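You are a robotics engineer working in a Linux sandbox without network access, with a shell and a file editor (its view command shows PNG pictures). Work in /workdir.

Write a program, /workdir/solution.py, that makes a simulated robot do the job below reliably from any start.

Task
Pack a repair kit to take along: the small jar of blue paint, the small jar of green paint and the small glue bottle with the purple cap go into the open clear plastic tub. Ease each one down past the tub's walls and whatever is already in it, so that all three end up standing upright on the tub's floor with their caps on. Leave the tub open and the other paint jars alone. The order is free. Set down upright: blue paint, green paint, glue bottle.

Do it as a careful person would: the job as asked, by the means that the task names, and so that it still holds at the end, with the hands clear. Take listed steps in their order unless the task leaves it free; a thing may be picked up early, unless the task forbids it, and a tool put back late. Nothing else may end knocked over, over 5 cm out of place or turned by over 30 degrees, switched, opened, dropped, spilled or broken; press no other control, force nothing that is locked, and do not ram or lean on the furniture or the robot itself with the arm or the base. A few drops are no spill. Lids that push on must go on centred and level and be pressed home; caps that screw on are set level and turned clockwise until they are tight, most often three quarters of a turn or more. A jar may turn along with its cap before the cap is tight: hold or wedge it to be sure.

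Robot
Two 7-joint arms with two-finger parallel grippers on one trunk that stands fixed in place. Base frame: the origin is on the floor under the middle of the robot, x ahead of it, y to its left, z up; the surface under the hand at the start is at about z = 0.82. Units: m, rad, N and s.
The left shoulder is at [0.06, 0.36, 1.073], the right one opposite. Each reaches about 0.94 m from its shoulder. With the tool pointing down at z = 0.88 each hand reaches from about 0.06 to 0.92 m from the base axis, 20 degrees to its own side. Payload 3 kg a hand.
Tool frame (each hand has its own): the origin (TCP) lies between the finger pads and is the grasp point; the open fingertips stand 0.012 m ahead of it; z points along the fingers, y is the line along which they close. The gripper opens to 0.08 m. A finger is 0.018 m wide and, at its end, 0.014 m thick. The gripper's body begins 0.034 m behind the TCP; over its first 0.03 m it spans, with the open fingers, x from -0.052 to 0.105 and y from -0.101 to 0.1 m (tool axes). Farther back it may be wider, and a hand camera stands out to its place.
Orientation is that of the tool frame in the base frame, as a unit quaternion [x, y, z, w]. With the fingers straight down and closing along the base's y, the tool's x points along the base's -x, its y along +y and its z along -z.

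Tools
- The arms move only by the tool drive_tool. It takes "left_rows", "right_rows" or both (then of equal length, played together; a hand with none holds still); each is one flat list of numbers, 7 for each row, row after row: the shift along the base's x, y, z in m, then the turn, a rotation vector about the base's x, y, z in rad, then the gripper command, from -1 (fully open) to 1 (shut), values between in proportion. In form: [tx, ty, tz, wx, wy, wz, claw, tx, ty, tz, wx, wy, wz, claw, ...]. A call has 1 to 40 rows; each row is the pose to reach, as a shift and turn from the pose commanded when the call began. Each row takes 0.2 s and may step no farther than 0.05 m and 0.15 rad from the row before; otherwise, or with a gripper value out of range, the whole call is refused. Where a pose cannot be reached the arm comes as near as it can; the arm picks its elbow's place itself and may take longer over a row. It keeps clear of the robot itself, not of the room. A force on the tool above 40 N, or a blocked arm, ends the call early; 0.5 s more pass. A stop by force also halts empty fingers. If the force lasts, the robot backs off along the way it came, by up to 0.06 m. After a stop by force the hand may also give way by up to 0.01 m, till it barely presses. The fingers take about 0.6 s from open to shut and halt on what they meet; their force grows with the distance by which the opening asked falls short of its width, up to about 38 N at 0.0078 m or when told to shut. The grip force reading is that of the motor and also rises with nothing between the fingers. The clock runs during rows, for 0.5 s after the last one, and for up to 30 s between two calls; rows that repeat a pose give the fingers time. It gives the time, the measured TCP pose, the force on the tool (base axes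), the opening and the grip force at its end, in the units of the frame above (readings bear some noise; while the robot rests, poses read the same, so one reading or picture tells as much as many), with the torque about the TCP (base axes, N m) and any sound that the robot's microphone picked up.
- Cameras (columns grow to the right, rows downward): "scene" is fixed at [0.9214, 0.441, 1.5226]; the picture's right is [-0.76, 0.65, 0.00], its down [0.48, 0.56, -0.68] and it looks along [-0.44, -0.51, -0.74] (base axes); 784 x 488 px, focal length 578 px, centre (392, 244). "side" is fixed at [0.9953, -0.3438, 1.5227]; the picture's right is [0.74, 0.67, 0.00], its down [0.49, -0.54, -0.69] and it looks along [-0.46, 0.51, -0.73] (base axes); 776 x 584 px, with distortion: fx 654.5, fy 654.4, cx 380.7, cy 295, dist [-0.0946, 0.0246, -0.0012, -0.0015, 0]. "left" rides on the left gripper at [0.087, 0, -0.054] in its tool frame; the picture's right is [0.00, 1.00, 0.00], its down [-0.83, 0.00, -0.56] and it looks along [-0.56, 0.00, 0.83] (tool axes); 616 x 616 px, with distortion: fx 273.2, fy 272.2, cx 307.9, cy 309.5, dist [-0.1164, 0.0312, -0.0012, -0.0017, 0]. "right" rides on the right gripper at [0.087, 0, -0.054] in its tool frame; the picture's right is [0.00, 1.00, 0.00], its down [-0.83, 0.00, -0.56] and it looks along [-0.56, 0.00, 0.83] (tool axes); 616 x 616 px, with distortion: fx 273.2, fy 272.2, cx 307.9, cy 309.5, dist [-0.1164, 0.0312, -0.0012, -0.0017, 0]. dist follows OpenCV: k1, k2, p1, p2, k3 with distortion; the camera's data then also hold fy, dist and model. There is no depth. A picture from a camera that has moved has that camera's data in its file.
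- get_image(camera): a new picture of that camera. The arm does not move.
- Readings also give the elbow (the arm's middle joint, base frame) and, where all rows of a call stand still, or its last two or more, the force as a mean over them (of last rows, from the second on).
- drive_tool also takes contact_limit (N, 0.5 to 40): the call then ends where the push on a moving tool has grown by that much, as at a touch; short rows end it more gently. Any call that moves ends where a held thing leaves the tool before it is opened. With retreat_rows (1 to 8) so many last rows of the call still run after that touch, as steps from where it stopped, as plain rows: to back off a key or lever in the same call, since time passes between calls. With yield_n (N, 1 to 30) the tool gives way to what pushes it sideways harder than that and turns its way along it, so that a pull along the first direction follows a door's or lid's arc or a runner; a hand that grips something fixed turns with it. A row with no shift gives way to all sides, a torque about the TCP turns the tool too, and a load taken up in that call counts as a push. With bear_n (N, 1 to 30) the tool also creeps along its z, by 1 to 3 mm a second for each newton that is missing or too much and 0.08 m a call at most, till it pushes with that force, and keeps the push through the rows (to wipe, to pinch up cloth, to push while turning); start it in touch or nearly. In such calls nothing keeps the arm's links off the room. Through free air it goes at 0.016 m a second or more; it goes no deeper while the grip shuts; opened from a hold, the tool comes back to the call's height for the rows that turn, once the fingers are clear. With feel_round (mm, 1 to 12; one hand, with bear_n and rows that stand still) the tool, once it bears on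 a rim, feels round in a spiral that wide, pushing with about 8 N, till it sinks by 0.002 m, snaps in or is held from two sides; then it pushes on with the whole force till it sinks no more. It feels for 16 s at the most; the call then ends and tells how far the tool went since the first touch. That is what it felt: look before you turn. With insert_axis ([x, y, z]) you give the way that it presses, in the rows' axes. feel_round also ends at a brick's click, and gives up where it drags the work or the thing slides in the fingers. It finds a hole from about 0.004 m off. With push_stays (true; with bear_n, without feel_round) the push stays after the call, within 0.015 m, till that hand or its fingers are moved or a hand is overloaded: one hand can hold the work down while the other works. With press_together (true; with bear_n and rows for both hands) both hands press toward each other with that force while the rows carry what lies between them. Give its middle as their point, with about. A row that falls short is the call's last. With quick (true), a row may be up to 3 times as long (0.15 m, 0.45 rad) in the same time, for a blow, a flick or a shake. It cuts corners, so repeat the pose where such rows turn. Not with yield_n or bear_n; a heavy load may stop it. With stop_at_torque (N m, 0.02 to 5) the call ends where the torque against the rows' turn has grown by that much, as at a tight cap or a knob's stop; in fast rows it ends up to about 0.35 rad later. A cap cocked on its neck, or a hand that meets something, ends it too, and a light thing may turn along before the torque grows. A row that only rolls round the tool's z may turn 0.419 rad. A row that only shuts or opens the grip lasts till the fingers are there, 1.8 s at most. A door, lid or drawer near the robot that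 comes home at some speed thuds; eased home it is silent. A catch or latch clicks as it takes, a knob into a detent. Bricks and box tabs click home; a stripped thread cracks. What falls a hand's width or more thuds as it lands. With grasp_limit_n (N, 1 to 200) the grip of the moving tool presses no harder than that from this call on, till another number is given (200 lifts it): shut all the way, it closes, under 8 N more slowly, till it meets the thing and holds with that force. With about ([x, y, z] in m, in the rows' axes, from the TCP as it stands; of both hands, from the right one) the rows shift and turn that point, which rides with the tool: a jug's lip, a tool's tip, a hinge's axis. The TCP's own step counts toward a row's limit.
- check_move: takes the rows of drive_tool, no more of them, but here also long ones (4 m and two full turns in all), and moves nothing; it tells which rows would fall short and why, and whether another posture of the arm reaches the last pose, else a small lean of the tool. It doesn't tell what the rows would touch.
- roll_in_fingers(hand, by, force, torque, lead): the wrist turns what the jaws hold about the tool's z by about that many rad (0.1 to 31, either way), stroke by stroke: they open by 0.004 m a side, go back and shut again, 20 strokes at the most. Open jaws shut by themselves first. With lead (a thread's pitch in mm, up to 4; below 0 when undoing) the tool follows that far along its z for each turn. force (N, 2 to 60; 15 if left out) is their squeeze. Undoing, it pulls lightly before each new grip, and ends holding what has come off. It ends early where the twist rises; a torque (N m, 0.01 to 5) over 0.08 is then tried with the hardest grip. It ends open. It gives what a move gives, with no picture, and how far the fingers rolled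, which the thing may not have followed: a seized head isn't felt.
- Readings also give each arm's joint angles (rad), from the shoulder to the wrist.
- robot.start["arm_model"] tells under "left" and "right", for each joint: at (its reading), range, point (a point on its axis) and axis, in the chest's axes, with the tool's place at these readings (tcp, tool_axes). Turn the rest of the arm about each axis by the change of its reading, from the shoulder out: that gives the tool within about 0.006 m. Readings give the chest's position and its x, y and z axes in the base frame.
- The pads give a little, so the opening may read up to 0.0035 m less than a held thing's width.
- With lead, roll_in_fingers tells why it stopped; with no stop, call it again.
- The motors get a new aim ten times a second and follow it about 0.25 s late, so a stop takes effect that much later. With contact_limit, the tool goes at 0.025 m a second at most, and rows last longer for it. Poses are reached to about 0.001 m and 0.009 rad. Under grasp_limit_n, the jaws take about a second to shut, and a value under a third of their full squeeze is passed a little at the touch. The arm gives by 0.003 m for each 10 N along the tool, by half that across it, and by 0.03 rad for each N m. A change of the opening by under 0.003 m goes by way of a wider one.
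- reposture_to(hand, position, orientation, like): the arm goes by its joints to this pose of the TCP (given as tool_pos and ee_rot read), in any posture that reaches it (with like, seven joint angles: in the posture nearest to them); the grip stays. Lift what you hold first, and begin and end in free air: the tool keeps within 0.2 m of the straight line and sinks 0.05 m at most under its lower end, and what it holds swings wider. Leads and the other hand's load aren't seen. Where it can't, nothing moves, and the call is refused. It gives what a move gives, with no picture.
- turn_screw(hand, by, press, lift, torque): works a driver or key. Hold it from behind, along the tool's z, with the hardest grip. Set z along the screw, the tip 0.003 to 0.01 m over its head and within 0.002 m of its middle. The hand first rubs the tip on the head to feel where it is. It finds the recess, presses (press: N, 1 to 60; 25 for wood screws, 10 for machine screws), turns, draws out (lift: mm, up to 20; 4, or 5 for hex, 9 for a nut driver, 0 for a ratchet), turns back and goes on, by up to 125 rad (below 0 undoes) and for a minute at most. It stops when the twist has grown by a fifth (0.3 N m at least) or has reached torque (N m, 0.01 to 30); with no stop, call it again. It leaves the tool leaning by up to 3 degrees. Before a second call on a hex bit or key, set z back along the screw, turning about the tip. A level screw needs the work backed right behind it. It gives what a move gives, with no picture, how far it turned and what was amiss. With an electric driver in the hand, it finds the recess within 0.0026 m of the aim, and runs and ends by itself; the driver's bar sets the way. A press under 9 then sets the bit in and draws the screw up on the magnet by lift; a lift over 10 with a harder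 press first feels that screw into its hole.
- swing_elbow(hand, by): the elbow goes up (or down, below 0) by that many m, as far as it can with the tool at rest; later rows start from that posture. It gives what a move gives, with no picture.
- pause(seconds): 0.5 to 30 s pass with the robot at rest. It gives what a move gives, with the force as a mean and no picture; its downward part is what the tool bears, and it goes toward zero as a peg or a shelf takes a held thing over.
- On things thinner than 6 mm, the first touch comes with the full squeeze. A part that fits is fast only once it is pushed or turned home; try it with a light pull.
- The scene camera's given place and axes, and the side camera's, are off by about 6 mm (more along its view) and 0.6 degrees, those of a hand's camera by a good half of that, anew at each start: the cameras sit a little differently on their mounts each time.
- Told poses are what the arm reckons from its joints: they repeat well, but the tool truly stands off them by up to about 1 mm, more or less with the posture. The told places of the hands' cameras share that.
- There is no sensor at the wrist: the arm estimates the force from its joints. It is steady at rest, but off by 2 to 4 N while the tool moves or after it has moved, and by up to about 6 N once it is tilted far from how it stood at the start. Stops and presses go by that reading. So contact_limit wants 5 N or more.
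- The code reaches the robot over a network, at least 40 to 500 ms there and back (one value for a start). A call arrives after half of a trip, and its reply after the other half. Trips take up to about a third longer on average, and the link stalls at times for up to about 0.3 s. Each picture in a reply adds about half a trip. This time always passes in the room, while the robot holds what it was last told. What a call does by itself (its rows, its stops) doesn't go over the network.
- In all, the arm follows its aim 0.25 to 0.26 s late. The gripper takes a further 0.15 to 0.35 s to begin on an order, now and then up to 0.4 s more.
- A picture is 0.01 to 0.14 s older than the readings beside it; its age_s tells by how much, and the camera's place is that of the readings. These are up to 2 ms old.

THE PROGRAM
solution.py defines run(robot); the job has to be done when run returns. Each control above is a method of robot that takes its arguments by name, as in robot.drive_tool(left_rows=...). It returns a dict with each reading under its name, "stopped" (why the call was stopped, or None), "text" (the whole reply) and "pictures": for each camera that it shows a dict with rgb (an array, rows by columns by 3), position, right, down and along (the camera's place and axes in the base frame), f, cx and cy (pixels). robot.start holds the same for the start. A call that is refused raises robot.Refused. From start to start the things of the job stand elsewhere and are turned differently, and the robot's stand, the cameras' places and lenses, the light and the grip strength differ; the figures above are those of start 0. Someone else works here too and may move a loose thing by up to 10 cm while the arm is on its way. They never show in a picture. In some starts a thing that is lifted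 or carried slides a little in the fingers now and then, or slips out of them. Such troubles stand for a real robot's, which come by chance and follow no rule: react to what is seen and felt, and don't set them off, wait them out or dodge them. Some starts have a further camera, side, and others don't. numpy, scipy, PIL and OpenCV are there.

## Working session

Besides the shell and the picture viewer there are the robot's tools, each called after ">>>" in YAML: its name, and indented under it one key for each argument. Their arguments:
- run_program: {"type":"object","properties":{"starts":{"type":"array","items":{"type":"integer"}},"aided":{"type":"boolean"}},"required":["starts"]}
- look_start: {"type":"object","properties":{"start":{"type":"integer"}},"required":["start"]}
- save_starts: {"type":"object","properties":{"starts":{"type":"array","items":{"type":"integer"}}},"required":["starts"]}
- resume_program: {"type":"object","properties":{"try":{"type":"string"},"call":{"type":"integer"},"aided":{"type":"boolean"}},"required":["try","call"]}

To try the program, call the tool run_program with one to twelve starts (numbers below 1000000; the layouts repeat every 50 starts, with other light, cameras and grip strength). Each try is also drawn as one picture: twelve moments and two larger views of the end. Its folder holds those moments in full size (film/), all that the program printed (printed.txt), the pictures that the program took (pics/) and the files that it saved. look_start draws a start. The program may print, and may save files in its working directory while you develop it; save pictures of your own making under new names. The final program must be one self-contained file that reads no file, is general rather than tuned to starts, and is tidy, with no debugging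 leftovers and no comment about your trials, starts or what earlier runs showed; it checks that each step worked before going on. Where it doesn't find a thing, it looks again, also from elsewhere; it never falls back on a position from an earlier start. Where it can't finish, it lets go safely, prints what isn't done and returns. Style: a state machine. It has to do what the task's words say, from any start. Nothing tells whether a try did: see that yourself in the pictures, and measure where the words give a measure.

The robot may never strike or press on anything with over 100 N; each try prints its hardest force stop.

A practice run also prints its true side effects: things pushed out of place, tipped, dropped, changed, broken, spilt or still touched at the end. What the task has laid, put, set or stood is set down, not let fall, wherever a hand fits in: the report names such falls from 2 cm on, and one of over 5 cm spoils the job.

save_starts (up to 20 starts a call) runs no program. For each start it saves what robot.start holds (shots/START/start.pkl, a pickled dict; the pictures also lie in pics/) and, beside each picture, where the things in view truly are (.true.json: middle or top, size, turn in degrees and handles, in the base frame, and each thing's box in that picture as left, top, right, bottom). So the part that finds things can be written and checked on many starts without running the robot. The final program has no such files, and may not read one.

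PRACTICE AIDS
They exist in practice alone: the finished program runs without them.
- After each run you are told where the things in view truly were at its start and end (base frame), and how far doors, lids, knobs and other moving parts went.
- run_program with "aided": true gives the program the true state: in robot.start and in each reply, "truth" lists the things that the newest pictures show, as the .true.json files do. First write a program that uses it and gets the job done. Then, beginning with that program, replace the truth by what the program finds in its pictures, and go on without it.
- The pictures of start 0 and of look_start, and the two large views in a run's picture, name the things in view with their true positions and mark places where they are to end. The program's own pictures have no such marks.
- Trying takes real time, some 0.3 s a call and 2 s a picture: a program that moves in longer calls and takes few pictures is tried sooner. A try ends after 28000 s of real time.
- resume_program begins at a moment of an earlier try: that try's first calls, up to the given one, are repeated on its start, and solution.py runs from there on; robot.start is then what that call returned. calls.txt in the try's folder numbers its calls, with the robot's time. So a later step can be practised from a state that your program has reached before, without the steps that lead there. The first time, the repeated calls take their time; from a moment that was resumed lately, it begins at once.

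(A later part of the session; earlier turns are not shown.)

```bash
cd /workdir && awk 'length>120 {print FILENAME": "FNR": "length}' src/*.py && wc -l src/*.py && cat mk.sh && cat src/a_head.py src/b_camera.py
```

```text
src/c_sight.py: 25: 121
src/c_sight.py: 31: 125
src/c_sight.py: 65: 121
src/c_sight.py: 125: 121
src/c_sight.py: 163: 122
src/c_sight.py: 234: 132
src/c_sight.py: 352: 121
src/d_plan.py: 47: 123
src/d_plan.py: 83: 122
src/d_plan.py: 108: 123
src/d_plan.py: 142: 123
src/d_plan.py: 199: 126
src/d_plan.py: 403: 127
src/d_plan.py: 460: 126
src/d_plan.py: 486: 126
src/e_body.py: 58: 121
src/f_job.py: 149: 122
src/f_job.py: 255: 121
src/f_job.py: 297: 133
src/f_job.py: 312: 121
src/f_job.py: 429: 121
  147 src/a_head.py
  194 src/b_camera.py
  369 src/c_sight.py
  514 src/d_plan.py
  125 src/e_body.py
  485 src/f_job.py
 1834 total
#!/bin/sh
cd /workdir; cat src/[a-f]_*.py $@ > solution.py; python3 -c "import solution"
"""Pack the blue paint, the green paint and the glue bottle upright into the clear tub.

The hand cameras are calibrated on the bench's grain, and the things and the tub are found by fitting their outlines.
A state machine then moves one thing at a time, and looks or feels after each step whether it worked.
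"""
import contextlib
import copy
import itertools
from dataclasses import dataclass, replace
from enum import Enum, auto
from functools import cached_property

import cv2
import numpy as np
from scipy.optimize import least_squares
from scipy.spatial.transform import Rotation

UP = np.array([0.0, 0.0, 1.0])
HANDS = ("left", "right")
SIDE = {"left": 1.0, "right": -1.0}

BENCH_Z = 0.82
BENCH_AREA = ((0.50, 1.04), (-0.55, 0.60))      # the part of the bench that is searched

RIM_Z = BENCH_Z + 0.061
FLOOR_Z = BENCH_Z + 0.004
RIM_OUTER = (0.0805, 0.0447, 0.024)             # half length, half width, corner radius
RIM_INNER = (0.075, 0.0392, 0.018)
FLAT_FLOOR = (0.067, 0.031, 0.012)
WALL_TAPER = 0.07


@dataclass(frozen=True)
class Shape:
    """A round thing with a cap; heights count from its foot."""
    radius: float
    shoulder: float
    cap_radius: float
    cap_middle: float
    height: float
    grip_at: float
    parts: tuple        # the cap and the body's coloured band as they show: from, to, radius
    tones: tuple        # how these two look

    def depth(self, tilt):
        """How far its lowest point lies under the middle of its foot."""
        return self.radius * np.abs(np.sin(tilt)) + self.height * np.maximum(-np.cos(tilt), 0)


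JAR = Shape(radius=0.017, shoulder=0.039, cap_radius=0.016, cap_middle=0.0475, height=0.053, grip_at=0.048,
            parts=((0.042, 0.0525, 0.0156), (0.002, 0.035, 0.016)), tones=("black", "not wood"))
BOTTLE = Shape(radius=0.0135, shoulder=0.053, cap_radius=0.010, cap_middle=0.072, height=0.088, grip_at=0.066,
               parts=((0.056, 0.0877, 0.0098), (0.007, 0.045, 0.0135)), tones=("purple", "purple"))
BLUE, GREEN, GLUE, OTHER = "blue paint", "green paint", "glue bottle", "other paint"
KIT = (BLUE, GREEN, GLUE)
SHAPES = {BLUE: JAR, GREEN: JAR, GLUE: BOTTLE, OTHER: JAR}


@dataclass(frozen=True, eq=False)
class Thing:
    name: str
    foot: np.ndarray
    axis: np.ndarray

    @property
    def shape(self):
        return SHAPES[self.name]

    @property
    def tilt(self):
        return float(np.arccos(np.clip(self.axis[2], -1, 1)))

    @property
    def heading(self):
        return float(np.arctan2(self.axis[1], self.axis[0]))

    @property
    def upright(self):
        return self.tilt < 0.15

    @property
    def middle(self):
        return self.at(self.shape.height / 2)

    @property
    def level(self):
        """The height of its lowest point."""
        return self.foot[2] - self.shape.depth(self.tilt)

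    @property
    def top(self):
        """The height of its highest point."""
        return 2 * self.middle[2] - self.level

    def at(self, height):
        return self.foot + height * self.axis


@dataclass(frozen=True, eq=False)
class Tub:
    centre: np.ndarray
    yaw: float

    def to_local(self, points):
        c, s = np.cos(self.yaw), np.sin(self.yaw)
        return (np.asarray(points)[..., :2] - self.centre) @ np.array([[c, -s], [s, c]])

    def to_base(self, local, z):
        c, s = np.cos(self.yaw), np.sin(self.yaw)
        flat = self.centre + np.asarray(local, float) @ np.array([[c, s], [-s, c]])
        return np.concatenate([flat, np.full_like(flat[..., :1], z)], axis=-1)

    def outside(self, points, outline):
        """Signed level distance from one of the tub's rounded outlines."""
        over = np.abs(self.to_local(points)) - (np.array(outline[:2]) - outline[2])
        return corner_distance(over[..., 0], over[..., 1]) - outline[2]

    @property
    def middle(self):
        return np.r_[self.centre, RIM_Z]

    @property
    def surroundings(self):
        return [(middle - 0.13, middle + 0.13) for middle in self.centre]

    def ground(self, points):
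        """The height of the tub's floor or of the bench, whichever is under each point."""
        return np.where(self.outside(points, RIM_INNER) < 0, FLOOR_Z, BENCH_Z)

    def holds(self, thing):
        return self.outside(thing.middle, RIM_INNER) < 0

    def offset_from(self, other):
        turn = abs(np.sin(self.yaw - other.yaw))
        return np.linalg.norm(self.centre - other.centre) + 0.05 * turn

    def strays_from(self, home):
        return np.linalg.norm(self.centre - home.centre) > 0.04 or abs(np.sin(self.yaw - home.yaw)) > 0.35


def corner_distance(a, b):
    """Signed distance from the region where both a and b are negative."""
    return np.hypot(np.maximum(a, 0), np.maximum(b, 0)) + np.minimum(np.maximum(a, b), 0)


def direction(tilt, heading):
    return np.stack([np.sin(tilt) * np.cos(heading), np.sin(tilt) * np.sin(heading), np.cos(tilt)], axis=-1)


# ---------------------------------------------------------------- cameras

class View:
    """One picture with its camera model; `mount` corrects the told camera pose in the camera's own axes."""

    def __init__(self, picture, mount=None, blind=None):
        self.picture = picture
        self.rgb = np.ascontiguousarray(picture["rgb"]).astype(np.float32)
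        self.focal = np.array([picture["f"], picture.get("fy", picture["f"])])
        self.centre = np.array([picture["cx"], picture["cy"]])
        self.dist = np.array(picture.get("dist", np.zeros(5)), float)
        self.free = np.ones(self.rgb.shape[:2], np.float32) if blind is None else 1.0 - blind.astype(np.float32)
        self.set_mount(np.zeros(6) if mount is None else mount)

    def set_mount(self, mount):
        told = np.stack([self.picture[k] for k in ("right", "down", "along")], axis=1)
        self.origin = np.asarray(self.picture["position"]) + told @ mount[:3]
        self.axes = told @ Rotation.from_rotvec(mount[3:]).as_matrix()

    def project(self, points):
        """Pixels of points in the base frame; those far outside the field of view land off the picture."""
        local = (np.asarray(points) - self.origin) @ self.axes
        depth = np.maximum(local[..., 2], 1e-4)
        x, y = local[..., 0] / depth, local[..., 1] / depth
        k1, k2, p1, p2, k3 = self.dist
        r2 = np.minimum(x * x + y * y, 4.0)
        gain = 1 + r2 * (k1 + r2 * (k2 + r2 * k3))
        x, y = np.clip(x, -4, 4), np.clip(y, -4, 4)
        bent = np.stack([x * gain + 2 * p1 * x * y + p2 * (r2 + 2 * x * x),
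                         y * gain + p1 * (r2 + 2 * y * y) + 2 * p2 * x * y], axis=-1)
        return np.where(local[..., 2:] > 1e-3, self.centre + self.focal * bent, -1e3)

    def rays(self, pixels):
        matrix = np.array([[self.focal[0], 0, self.centre[0]], [0, self.focal[1], self.centre[1]], [0, 0, 1]])
        flat = cv2.undistortPointsIter(np.asarray(pixels, float).reshape(-1, 1, 2), matrix, self.dist, None, None,
                                       (cv2.TERM_CRITERIA_COUNT, 20, 0))[:, 0]
        return np.c_[flat, np.ones(len(flat))] @ self.axes.T

    def on_level(self, pixels, z):
        """Where the rays through these pixels meet the level plane at height z."""
        rays = self.rays(pixels)
        return self.origin + rays * ((z - self.origin[2]) / np.minimum(rays[:, 2:], -1e-3))

    def read(self, image, pixels):
        """Values of `image` at the pixels (an array of rows by columns by 2), and how much each is in view."""
        pixels = pixels.astype(np.float32)
        values = cv2.remap(image, pixels, None, cv2.INTER_LINEAR, borderMode=cv2.BORDER_REPLICATE)
        return values, cv2.remap(self.free, pixels, None, cv2.INTER_LINEAR, borderValue=0)

    def sample(self, image, points):
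        return self.read(image, self.project(points))

    def faces(self, point):
        """Whether the point is seen from above, well inside the picture and clear of the hand."""
        sight = self.origin - point
        around = point + 0.03 * direction(np.full((1, 8), np.pi / 2), np.arange(8)[None] * np.pi / 4)
        return sight[2] > 0.6 * np.linalg.norm(sight) and self.sample(self.free, around)[1].min() > 0.99

    def without(self, things, slack=0.0):
        """This view with what the things cover left out; `slack` lengthens them past their feet."""
        view = copy.copy(self)
        view.tones, view.free = self.tones, self.free.copy()
        for thing in things:
            outline = silhouettes(self.origin, thing.foot[None], thing.axis[None], -slack, thing.shape.height + 0.002,
                                  thing.shape.radius + 0.002)
            pixels = self.project(outline[0])
            if pixels.min() > -500:
                cv2.fillPoly(view.free, [np.int32(pixels)], 0.0)
        return view

    @cached_property
    def wood(self):
        """The bench's chroma and brightness in this picture: the middle of the warm colours on the bench."""
        values, seen = self.sample(self.rgb, level_grid(*BENCH_AREA, BENCH_Z, 0.004))
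        values = values[seen > 0.99]
        tint = chroma(values)
        warm = (tint[:, 0] - tint[:, 1] > 0.3) & (values[:, 1] > 50)
        if warm.sum() < 50:
            return np.array([0.2, -0.35]), 150.0
        return np.median(tint[warm], axis=0), float(np.median(values[warm, 1]))

    @cached_property
    def tones(self):
        """For each look that tells things apart: how much each pixel has it."""
        tint, light = self.wood
        rgb = blur(self.rgb, 0.7)
        high, low, hue = rgb.max(axis=-1), rgb.min(axis=-1), chroma(rgb)
        purple = ramp(hue.min(axis=-1), 0.05, 0.45)
        return {"black": np.clip(0.47 - np.log((2.5 * high - 1.5 * low + 1) / light), 0, 1.67) / 0.75 * (1 - purple),
                "purple": purple,
                "not wood": ramp(np.linalg.norm(hue - np.float32(tint), axis=-1), 0.15, 0.45),
                "pale": np.log(low + 15)}


def level_grid(x_range, y_range, z, step):
    x, y = np.meshgrid(np.arange(*x_range, step), np.arange(*y_range, step), indexing="ij")
    return np.stack([x, y, np.full_like(x, z)], axis=-1)


def blur(image, sigma):
    return cv2.GaussianBlur(image, (0, 0), sigma)


def ramp(values, zero_at, one_at):
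    return np.clip((values - zero_at) / (one_at - zero_at), 0, 1)


def chroma(rgb):
    """Red over green and blue over green, as logarithms."""
    log = np.log(rgb + 6.0)
    return np.stack([log[..., 0] - log[..., 1], log[..., 2] - log[..., 1]], axis=-1)


def hand_mask(shape, gap):
    """The part of a hand camera's picture that the gripper's own body and fingers may cover."""
    mask = np.zeros(shape[:2], np.uint8)
    mask[490:] = 1
    inner = 2600 * gap / 2 - 22
    for side in (-1, 1):
        outline = np.array([[inner, 365], [inner + 100, 365], [inner + 240, 495], [inner + 20, 495], [inner, 470]])
        cv2.fillPoly(mask, [np.int32(outline * [side, 1] + [shape[1] / 2, 0])], 1)
    return mask


def bench_texture(view, grid):
    """The wood grain on the grid, and where bare wood is seen."""
    tint, light = view.wood
    values, seen = view.sample(view.rgb, grid)
    smooth = blur(values, 1.5)
    bare = (np.linalg.norm(chroma(smooth) - tint, axis=-1) < 0.11) & (smooth[..., 1] > 0.55 * light) & (seen > 0.99)
    bare &= np.linalg.norm(grid - view.origin, axis=-1) < 1.9 * (view.origin[2] - BENCH_Z)
    grey = np.log(values.sum(axis=-1) + 10)
    return np.clip(blur(grey, 1.0) - blur(grey, 5.0), -0.06, 0.06), bare


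def match_patches(first, second, reach, half=20):
    """Patches of bare wood found in both textures: cell in the first, cell in the second, 2x2 weight."""
    (grain_a, bare_a), (grain_b, bare_b) = first, second
    usable = cv2.erode((bare_a & bare_b).astype(np.uint8), np.ones((2 * half + 7,) * 2, np.uint8), borderValue=0)
    edge = half + reach
    for i in range(edge, usable.shape[0] - edge - 1, 14):
        for j in range(edge, usable.shape[1] - edge - 1, 14):
            if not usable[i, j]:
                continue
            score = cv2.matchTemplate(grain_b[i - edge:i + edge + 1, j - edge:j + edge + 1],
                                      grain_a[i - half:i + half + 1, j - half:j + half + 1], cv2.TM_CCOEFF_NORMED)
            a, b = np.unravel_index(score.argmax(), score.shape)
            if score[a, b] < 0.6 or min(a, b) == 0 or max(a, b) == 2 * reach:
                continue
            s = score[a - 1:a + 2, b - 1:b + 2].astype(float)
            mixed = (s[2, 2] + s[0, 0] - s[2, 0] - s[0, 2]) / 4
            curve = -np.array([[s[2, 1] + s[0, 1] - 2 * s[1, 1], mixed], [mixed, s[1, 2] + s[1, 0] - 2 * s[1, 1]]])
            size, turn = np.linalg.eigh(curve)
            if size[0] < 1e-4:
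                continue
            shift = np.array([a, b]) - reach + np.linalg.solve(curve, [s[2, 1] - s[0, 1], s[1, 2] - s[1, 0]]) / 2
            weight = np.where(size > 0.015, np.sqrt(np.minimum(size, 0.15) / 0.15), 0.0)
            yield np.array([i, j], float), np.array([i, j]) + shift, weight[:, None] * turn.T


def calibrate_mount(views):
    """The mount correction under which the bench's grain lies at the same place in all views of one hand."""
    step = 0.001
    middle = np.mean([view.origin for view in views], axis=0)
    grid = level_grid((0.45, 1.0), (middle[1] - 0.35, middle[1] + 0.35), BENCH_Z, step)
    spread = np.array([0.003] * 3 + [0.006] * 3)
    mount, count, error = np.zeros(6), 0, np.inf
    for reach in (14, 6, 4):
        textures = [bench_texture(view, grid) for view in views]
        links = []
        for a, b in itertools.combinations(range(len(views)), 2):
            found = list(match_patches(textures[a], textures[b], reach))
            if found:
                cells_a, cells_b, weights = map(np.array, zip(*found))
                pixels = [views[k].project(grid[0, 0] + step * np.c_[cells, np.zeros(len(cells))])
                          for k, cells in ((a, cells_a), (b, cells_b))]
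                links.append((a, b, *pixels, weights))
        if not links:
            break

        def misfit(scaled):
            for view in views:
                view.set_mount(scaled * spread)
            gaps = [np.einsum("nij,nj->ni", w, (views[a].on_level(pa, BENCH_Z) - views[b].on_level(pb, BENCH_Z))[:, :2])
                    for a, b, pa, pb, w in links]
            return np.r_[np.concatenate(gaps).ravel() / (reach * 1e-4), scaled]

        fit = least_squares(misfit, mount / spread, loss="soft_l1")
        mount = fit.x * spread
        gaps = np.abs(misfit(fit.x)[:-6]) * reach * 1e-4
        count, error = len(gaps) // 2, float(np.median(gaps[gaps > 0]))
    return mount, count, error
```

```bash
cd /workdir && cat src/c_sight.py
```

```text
# ---------------------------------------------------------------- finding the things and the tub

ODD_POSE_HANDICAP = 0.06        # by so much any other pose has to fit better than a standing or lying one
CLEAR_OUTLINE = 0.44
FAINT_OUTLINE = 0.37            # enough for a wanted thing in front of the clutter at the bench's back
BENCH_BACK = 0.86


def climb(score, start, steps, scales):
    """Pattern search for the best parameters; `score` takes a batch of them and the present scale."""
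    best = np.array(start, float)
    pattern = np.array(list(itertools.product(*[(0, -step, step) if step else (0,) for step in steps])))
    for scale in scales:
        for _ in range(5):
            winner = score(best + scale * pattern, scale).argmax()
            best += scale * pattern[winner]
            if winner == 0:
                break
    return best


def edge_contrast(view, tone, outlines, depth, limit=1.0, counted=True):
    """For each closed outline: how far the tone inside exceeds that outside, summed along it, and its length in view."""
    pixels = view.project(outlines)
    along = np.roll(pixels, -1, axis=1) - np.roll(pixels, 1, axis=1)
    length = np.linalg.norm(along, axis=-1, keepdims=True) + 1e-6
    normal = along[..., ::-1] * [1, -1] / length
    normal *= np.sign((normal * length * (pixels - pixels.mean(axis=1, keepdims=True))).sum(axis=(1, 2), keepdims=True))
    offset = normal * np.maximum(depth * view.focal[0] / np.linalg.norm(outlines - view.origin, axis=-1, keepdims=True), 1.0)
    inside, seen_inside = view.read(view.tones[tone], pixels - offset)
    outside, seen_outside = view.read(view.tones[tone], pixels + offset)
    weight = np.minimum(length[..., 0] / 2, 40) * seen_inside * seen_outside * counted
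    return (weight * np.clip(inside - outside, -limit, limit)).sum(axis=1), weight.sum(axis=1)


def silhouettes(eye, feet, axes, low, high, radius):
    """The outlines of cylinders as seen from `eye`."""
    height = ((eye - feet) * axes).sum(axis=-1, keepdims=True)
    toward = eye - feet - height * axes
    distance = np.linalg.norm(toward, axis=-1, keepdims=True) + 1e-9
    toward /= distance
    tangent = np.arccos(np.minimum(radius / distance, 1))
    arc, side = np.linspace(-1, 1, 13), np.linspace(low, high, 6)[1:-1]
    near, far = tangent * arc, np.pi - (np.pi - tangent) * arc
    turn = np.hstack([np.where(height > high, far, near), tangent + 0 * side,
                      np.where(height < low, far, near)[:, ::-1], -tangent + 0 * side])[..., None]
    rise = np.r_[high + 0 * arc, side[::-1], low + 0 * arc, side][:, None]
    return (feet[:, None] + rise * axes[:, None]
            + radius * (np.cos(turn) * toward[:, None] + np.sin(turn) * np.cross(axes, toward)[:, None]))


def covered(eye, points, feet, axes, low, high, radius):
    """Whether the rays from `eye` through the points also pass through the cylinders."""
    start, rays, axes = (eye - feet)[:, None], points - eye, axes[:, None]
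    rise, climb_rate = (start * axes).sum(axis=-1), (rays * axes).sum(axis=-1) + 1e-9
    start, rays = start - rise[..., None] * axes, rays - climb_rate[..., None] * axes
    nearest = -(start * rays).sum(axis=-1) / ((rays ** 2).sum(axis=-1) + 1e-12)
    reach = (np.clip(rise + nearest * climb_rate, low, high) - rise) / climb_rate
    return np.linalg.norm(start + reach[..., None] * rays, axis=-1) < radius


def likeness(views, shape, feet, axes, depth, others=()):
    """How well the outlines of the cap and of the band show in the views (0 to 1 each), and the cap outline's pixels."""
    sums = np.zeros((2, 2, len(feet)))
    for view, k in itertools.product(views, (0, 1)):
        outlines = silhouettes(view.origin, feet, axes, *shape.parts[k])
        bare = ~covered(view.origin, outlines, feet, axes, *shape.parts[1 - k])
        for other in others:
            low, high, radius = 0.0, other.shape.height + 0.001, other.shape.radius + 0.001
            bare &= ~covered(view.origin, outlines, other.foot[None], other.axis[None], low, high, radius)
        sums[k] += edge_contrast(view, shape.tones[k], outlines, depth, counted=bare)
    return *(sums[:, 0] / (sums[:, 1] + 25)), sums[0, 1]


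def match(views, shape, feet, axes, depth, others=()):
    cap, band, _ = likeness(views, shape, feet, axes, depth, others)
    return 0.7 * cap + 0.3 * band


def resting(shape, rests):
    """Feet and axes of things, from rows of the cap's x and y, the height of their lowest point, tilt and heading."""
    axes = direction(rests[:, 3], rests[:, 4])
    return np.c_[rests[:, :2] - shape.cap_middle * axes[:, :2], rests[:, 2] + shape.depth(rests[:, 3])], axes


def thing_at(name, rest):
    feet, axes = resting(SHAPES[name], np.array([rest]))
    return Thing(name, feet[0], axes[0])


def settle(views, thing, others=(), scales=(4, 2, 1, 0.4), free=False):
    """The thing's pose fitted to the views; unless it is free, it keeps its level, and stands or lies as it did."""
    shape = thing.shape
    on_end = abs(thing.axis[2]) > 0.989
    leaning = not on_end and abs(thing.axis[2]) > 0.01
    steps = (0.001, 0.001, 0.001 * free, 0.04 * (free or leaning), 0.04 * (free or not on_end))
    rest = climb(lambda rests, scale: match(views, shape, *resting(shape, rests), 0.001 * max(scale, 0.8), others),
                 [*thing.at(shape.cap_middle)[:2], thing.level, thing.tilt, thing.heading], steps, scales)
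    return thing_at(thing.name, rest)


def evidence(views, thing, others=()):
    """How well the thing's cap and band show at its pose, and the pixels of cap outline that tell so."""
    return np.ravel(likeness(views, thing.shape, thing.foot[None], thing.axis[None], 0.002, others))


def clearness(views, thing):
    return match(views, thing.shape, thing.foot[None], thing.axis[None], 0.002)[0]


def cap_spots(views, tone, area, z, count):
    """The places at height z where the views agree best on a small patch of the tone."""
    step = 0.003
    grid = level_grid(*area, z, step)
    values, seen = zip(*(view.sample(view.tones[tone], grid) for view in views))
    mean = (np.array(values) * seen).sum(axis=0) / (np.sum(seen, axis=0) + 0.3)
    patch = blur(mean, 2) - blur(mean, 8)
    cells = np.argwhere((patch == cv2.dilate(patch, np.ones((7, 7), np.uint8))) & (patch > 0.12))
    return [grid[i, j, :2] for i, j in sorted(cells, key=lambda cell: -patch[tuple(cell)])[:count]]


def find_shapes(views, name, tub, bench, count, known):
    """Up to `count` more things of this name's shape, on either end, lying or leaning on the tub, the clearest first."""
    shape, found = SHAPES[name], []
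    for tilt in (0.0, np.pi / 2, 0.5, 1.0, np.pi):
        handicap = 0.0 if tilt in (0.0, np.pi / 2) else ODD_POSE_HANDICAP
        headings = np.radians(np.arange(0, 360, 20)) if 0 < tilt < np.pi else [0.0]
        shifts = list(itertools.product((-0.006, 0.0, 0.006) if tilt == np.pi / 2 else (0.0,), repeat=2))
        z = BENCH_Z + 0.002 + shape.cap_middle * np.cos(tilt) + shape.depth(tilt)
        for spot in cap_spots(views, shape.tones[0], BENCH_AREA, z, count + 5):
            if not bench.has_place_at(spot) or (0 < tilt < np.pi / 2 and tub.outside(spot, RIM_OUTER) > 0.04):
                continue
            rests = np.array([[*(spot + shift), BENCH_Z, tilt, heading] for heading in headings for shift in shifts])
            rests[:, 2] = tub.ground(resting(shape, rests)[0])
            rough = match(views, shape, *resting(shape, rests), 0.005)
            if rough.max() > 0.25:
                thing = settle(views, thing_at(name, rests[rough.argmax()]), (), (4, 2, 1))
                found.append((clearness(views, thing) - handicap, thing))
    kept = []
    for score, thing in sorted(found, key=lambda entry: -entry[0]):
        shows = score > (FAINT_OUTLINE if thing.middle[0] < BENCH_BACK else CLEAR_OUTLINE)
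        if shows and not any(overlap(thing, other) for other in (*known, *kept)):
            kept.append(thing)
    return [settle(views, thing, [t for t in kept if t is not thing], (2, 1, 0.4)) for thing in kept[:count]]


def find_fallen(views, name, tub, known):
    """A thing of this name's shape in any pose in, on or beside the tub, from close views; None if none shows."""
    shape, views = SHAPES[name], [view.without(known) for view in views]
    rests = np.array([[*spot, z - shape.cap_middle * np.cos(tilt) - shape.depth(tilt), tilt, heading]
                      for z in np.arange(FLOOR_Z + 0.01, RIM_Z + shape.height, 0.01)
                      for spot in cap_spots(views, shape.tones[0], tub.surroundings, z, 3)
                      for tilt in np.radians(np.arange(0, 181, 30))
                      for heading in np.radians(np.arange(0, 360, 30))]).reshape(-1, 5)
    rests = rests[rests[:, 2] > BENCH_Z - 0.01]
    if not len(rests):
        return None
    guesses = []
    for rest in rests[np.argsort(-match(views, shape, *resting(shape, rests), 0.005))[:300]]:
        guess = thing_at(name, rest)
        if all(np.linalg.norm(guess.middle - other.middle) > 0.012 or guess.axis @ other.axis < 0.8 for other in guesses):
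            guesses.append(guess)
    fits = [settle(views, guess, (), (5, 2.5, 1), free=True) for guess in guesses[:20]]
    best = max(fits, key=lambda fit: clearness(views, fit))
    plain = [settle(views, seated(best, tilt, tub), (), (4, 2, 1, 0.4)) for tilt in (0.0, np.pi / 2)]
    best = max([best, *plain], key=lambda fit: clearness(views, fit) - ODD_POSE_HANDICAP * (fit is best))
    return best if evidence(views, best)[0] > 0.5 and not any(overlap(best, other) for other in known) else None


def seated(thing, tilt, tub):
    """The thing with its cap where it is, at this tilt, and on the ground or the rim, whichever is nearer."""
    level = min(tub.ground(thing.middle), RIM_Z, key=lambda z: abs(thing.level - z))
    return thing_at(thing.name, [*thing.at(thing.shape.cap_middle)[:2], level, tilt, thing.heading])


def overlap(first, second):
    cores = [np.array([t.at(h) for h in np.linspace(0.012, t.shape.height - 0.006, 4)]) for t in (first, second)]
    return np.linalg.norm(cores[0][:, None] - cores[1], axis=-1).min() < 0.022


def rings(thing, heights, radii):
    """Points on circles round the thing's axis, and their directions from it."""
    across = np.cross(thing.axis, [0.6, 0.48, 0.64])
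    across /= np.linalg.norm(across)
    turn = np.linspace(0, 2 * np.pi, 36, endpoint=False)[:, None]
    outward = np.cos(turn) * across + np.sin(turn) * np.cross(thing.axis, across)
    return thing.at(np.reshape(heights, (-1, 1, 1))) + np.reshape(radii, (-1, 1, 1)) * outward, outward


def surface_colours(views, points, normals):
    """Red, blue and brightness, against the bench's, of each point of a surface in each view that it faces."""
    found = []
    for view in views:
        rays = view.origin - points
        values, seen = view.sample(blur(view.rgb, 0.8), points)
        values = values[(seen > 0.99) & ((rays * normals).sum(axis=-1) > 0.35 * np.linalg.norm(rays, axis=-1))]
        found.append(np.c_[chroma(values) - view.wood[0], values.max(axis=-1) / view.wood[1]])
    return np.concatenate(found).T


def paint_colours(views, jar):
    """The shares of blue, green and other paint among what shows of the jar's paint."""
    red, blue, light = surface_colours(views, *rings(jar, np.linspace(0.006, 0.033, 10), JAR.cap_radius))
    votes = np.sum([(blue - red > 0.25) & ((light < 0.42) | (blue - red > 0.85)),
                    (blue < -0.3) & (red < -0.02),
                    (blue < -0.55) & (red > 0.07)], axis=1)
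    return votes / (votes.sum() + 5)


def blue_at_cap(views, jar):
    """The share of blue paint in what shows where the jar's cap should be."""
    side = surface_colours(views, *rings(jar, np.linspace(0.041, 0.05, 4), JAR.cap_radius))
    top = surface_colours(views, rings(jar, JAR.height, (0.005, 0.011))[0], jar.axis)
    red, blue, _ = np.c_[side, top]
    return np.sum((red < -0.3) & (blue > 0.38)) / (len(red) + 30)


def right_way_round(views, thing):
    """The thing, turned end for end if it's the blue jar and its dark base has been taken for its cap."""
    turned = Thing(thing.name, thing.at(thing.shape.height), -thing.axis)
    margin = 0.03 if abs(thing.axis[2]) < 0.3 else 0.45
    if thing.name == BLUE and blue_at_cap(views, thing) > 2 * blue_at_cap(views, turned) + margin:
        return turned
    return thing


def rim_outline(outline, tubs):
    """Points round one of the rim's outlines, for rows of the tub's x, y and yaw."""
    length, width, radius = outline
    turn = np.linspace(0, np.pi / 2, 6)
    corner = np.c_[length - radius + radius * np.cos(turn), width - radius + radius * np.sin(turn)]
    quarter = np.r_[[[length, (width - radius) / 2.5]], corner, [[x * (length - radius), width] for x in np.arange(0.86, 0, -0.16)]]
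    half = np.r_[quarter, quarter[::-1] * [-1, 1]]
    return np.array([Tub(row[:2], row[2]).to_base(np.r_[half, -half], RIM_Z) for row in tubs])


def rim_likeness(views, tubs, depth):
    """How well the rim shows as a pale band (about 0 to 1), and the pixels of its outline in view."""
    outer, inner, limit = rim_outline(RIM_OUTER, tubs), rim_outline(RIM_INNER, tubs), 0.15
    contrast, pixels = sum(np.array(edge_contrast(view, "pale", outer, depth, limit)) for view in views)
    inner_contrast = sum(edge_contrast(view, "pale", inner, min(depth, 0.002), limit)[0] for view in views)
    return (contrast - 0.5 * inner_contrast) / limit / (pixels + 100), pixels


def settle_tub(views, tub, scales=(4, 2, 1, 0.4)):
    fit = climb(lambda tubs, scale: rim_likeness(views, tubs, max(0.001 * scale, 0.001))[0],
                [*tub.centre, tub.yaw], (0.001, 0.001, 0.015), scales)
    return Tub(fit[:2], fit[2])


def rim_evidence(views, tub):
    return np.ravel(rim_likeness(views, np.array([[*tub.centre, tub.yaw]]), 0.0015))


def find_tub(views, area=BENCH_AREA):
    """The tub, from the edges that the views agree on at the rim's height; None if it doesn't show."""
    step, half = 0.002, 50
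    grid = level_grid(*area, RIM_Z, step)
    slopes, cover = np.zeros((2, *grid.shape[:2]), np.float32), 0.5
    for view in views:
        pale, seen = view.sample(view.tones["pale"], grid)
        slope, seen = np.array(np.gradient(blur(pale, 0.8))), cv2.erode(seen, np.ones((5, 5), np.uint8))
        slopes += seen * slope / np.maximum(np.linalg.norm(slope, axis=0), 0.04)
        cover = cover + seen
    slopes = np.pad(slopes / cover, ((0, 0), (half, half), (half, half)))
    cells = step * np.moveaxis(np.mgrid[-half:half + 1, -half:half + 1], 0, -1)
    guesses = []
    for yaw in np.radians(np.arange(0, 180, 4)):
        inside = blur(np.float32(Tub(np.zeros(2), yaw).outside(cells, RIM_OUTER) < 0), 1.0)
        score = sum(cv2.matchTemplate(a, b, cv2.TM_CCORR) for a, b in zip(slopes, np.gradient(inside)))
        guesses.append((score.max(), Tub(grid[np.unravel_index(score.argmax(), score.shape)][:2], yaw)))
    fits = [settle_tub(views, tub, (2, 1, 0.4)) for _, tub in sorted(guesses, key=lambda guess: -guess[0])[:3]]
    best = max(fits, key=lambda tub: rim_evidence(views, tub)[0])
    return best if rim_evidence(views, best)[0] > 0.3 else None


def name_jars(views, jars, wanted):
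    """The jars under their names; each wanted name goes to the first jar that shows that paint."""
    named, wanted = [], set(wanted)
    for jar in jars:
        shares = paint_colours(views, jar)
        name = (BLUE, GREEN, OTHER)[shares.argmax()]
        name = name if name in wanted and 2 * shares.max() - shares.sum() > 0.25 else OTHER
        named.append(right_way_round(views, replace(jar, name=name)))
        wanted.discard(name)
    return named


def find_things(views, tub, bench, known):
    """The things that show in the views besides the known ones."""
    views = [view.without(known) for view in views]
    wanted = set(KIT) - {thing.name for thing in known}
    bottles = find_shapes(views, GLUE, tub, bench, 1, known) if GLUE in wanted else []
    jars = find_shapes(views, OTHER, tub, bench, 4, (*known, *bottles))
    return [thing for thing in name_jars(views, jars, wanted) + bottles
            if thing.name in wanted or clearness(views, thing) > CLEAR_OUTLINE]


def refit(views, thing, things):
    """The thing fitted anew, or None if it isn't where it was; and the pixels of outline that tell so."""
    others = [other for other in things if other is not thing]
    fit = settle(views, thing, others, (2, 1, 0.4))
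    cap, band, pixels = evidence(views, fit, others)
    shows = cap > 0.33 or (cap > 0.15 and band > 0.35)
    return right_way_round(views, fit) if shows and np.linalg.norm(fit.middle - thing.middle) < 0.008 else None, pixels


def came_along(before, after, thing):
    """Whether the thing has moved with the camera between two views, rather than stayed where it was."""
    across = np.cross(thing.axis, before.origin - thing.middle)
    across *= thing.shape.radius / np.linalg.norm(across)
    points = (thing.foot + np.linspace(-0.003, thing.shape.height, 60)[:, None, None] * thing.axis
              + np.linspace(-0.7, 0.7, 15)[:, None] * across + 0.7 * np.cross(across, thing.axis))
    first, seen = before.sample(blur(before.rgb, 1.5), points)
    misfits = []
    for shift in (0.0, after.origin - before.origin):
        second, still_seen = after.sample(blur(after.rgb, 1.5), points + shift)
        change = np.abs(np.log((second + 10) / (first + 10))).sum(axis=-1)
        misfits.append((change * seen * still_seen).sum() / ((seen * still_seen).sum() + 1))
    return misfits[1] < 0.8 * misfits[0]


def bench_shows(views, points):
    """Whether bare wood, and whether wood or the cutting mat, is seen through each point in one of the views."""
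    bare = flat = np.zeros(points.shape[:2], bool)
    for view in views:
        values, seen = view.sample(blur(view.rgb, 1.2), points)
        hue = chroma(values) - view.wood[0]
        wood = (np.linalg.norm(hue, axis=-1) < 0.15) & (values[..., 1] > 0.5 * view.wood[1]) & (seen > 0.99)
        mat = (hue[..., 0] < -0.55) & (np.abs(hue[..., 1] - 0.3) < 0.25) & (seen > 0.99)
        bare, flat = bare | wood, flat | wood | mat
    return bare, flat


class BenchMap:
    """Where the bench begins, and how far each place is from anything but wood, from clutter and from bulky things."""
    STEP = 0.005

    def __init__(self, views, tub, earlier):
        self.grid = level_grid(*BENCH_AREA, BENCH_Z, self.STEP)
        bare, flat = bench_shows(views, self.grid)
        self.front = earlier.front if earlier else np.median(self.grid[self.broad(bare).argmax(axis=0), 0, 0])
        self.flat = flat | (self.grid[..., 0] < self.front + 0.02) | (tub.outside(self.grid, RIM_OUTER) < 0.03)
        self.openness, self.clear = self.depth(np.pad(bare[1:-1, 1:-1], 1)), self.depth(self.flat)
        low = self.flat | bench_shows(views, self.grid + 0.05 * UP)[1]
        self.bulk = earlier.bulk if earlier else self.depth(~self.broad(~low))

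    @staticmethod
    def broad(mask):
        return cv2.morphologyEx(np.uint8(mask), cv2.MORPH_OPEN, cv2.getStructuringElement(cv2.MORPH_ELLIPSE, (9, 9))) > 0

    def depth(self, mask):
        return self.STEP * cv2.distanceTransform(cv2.medianBlur(np.uint8(mask), 3), cv2.DIST_L2, 5)

    def account_for(self, things):
        """What these things cover is no clutter."""
        for thing, share in itertools.product(things, (0.2, 0.8)):
            self.flat |= np.linalg.norm((self.grid - thing.at(share * thing.shape.height))[..., :2], axis=-1) < 0.044
        self.clear = self.depth(self.flat)

    def look_up(self, table, points):
        cells = np.rint((points[..., :2] - self.grid[0, 0, :2]) / self.STEP).astype(int)
        cells = np.clip(cells, 0, np.array(table.shape) - 1)
        return table[cells[..., 0], cells[..., 1]]

    def has_place_at(self, point):
        return point[0] > self.front - 0.015 and self.look_up(self.bulk, point) > 0.005
```

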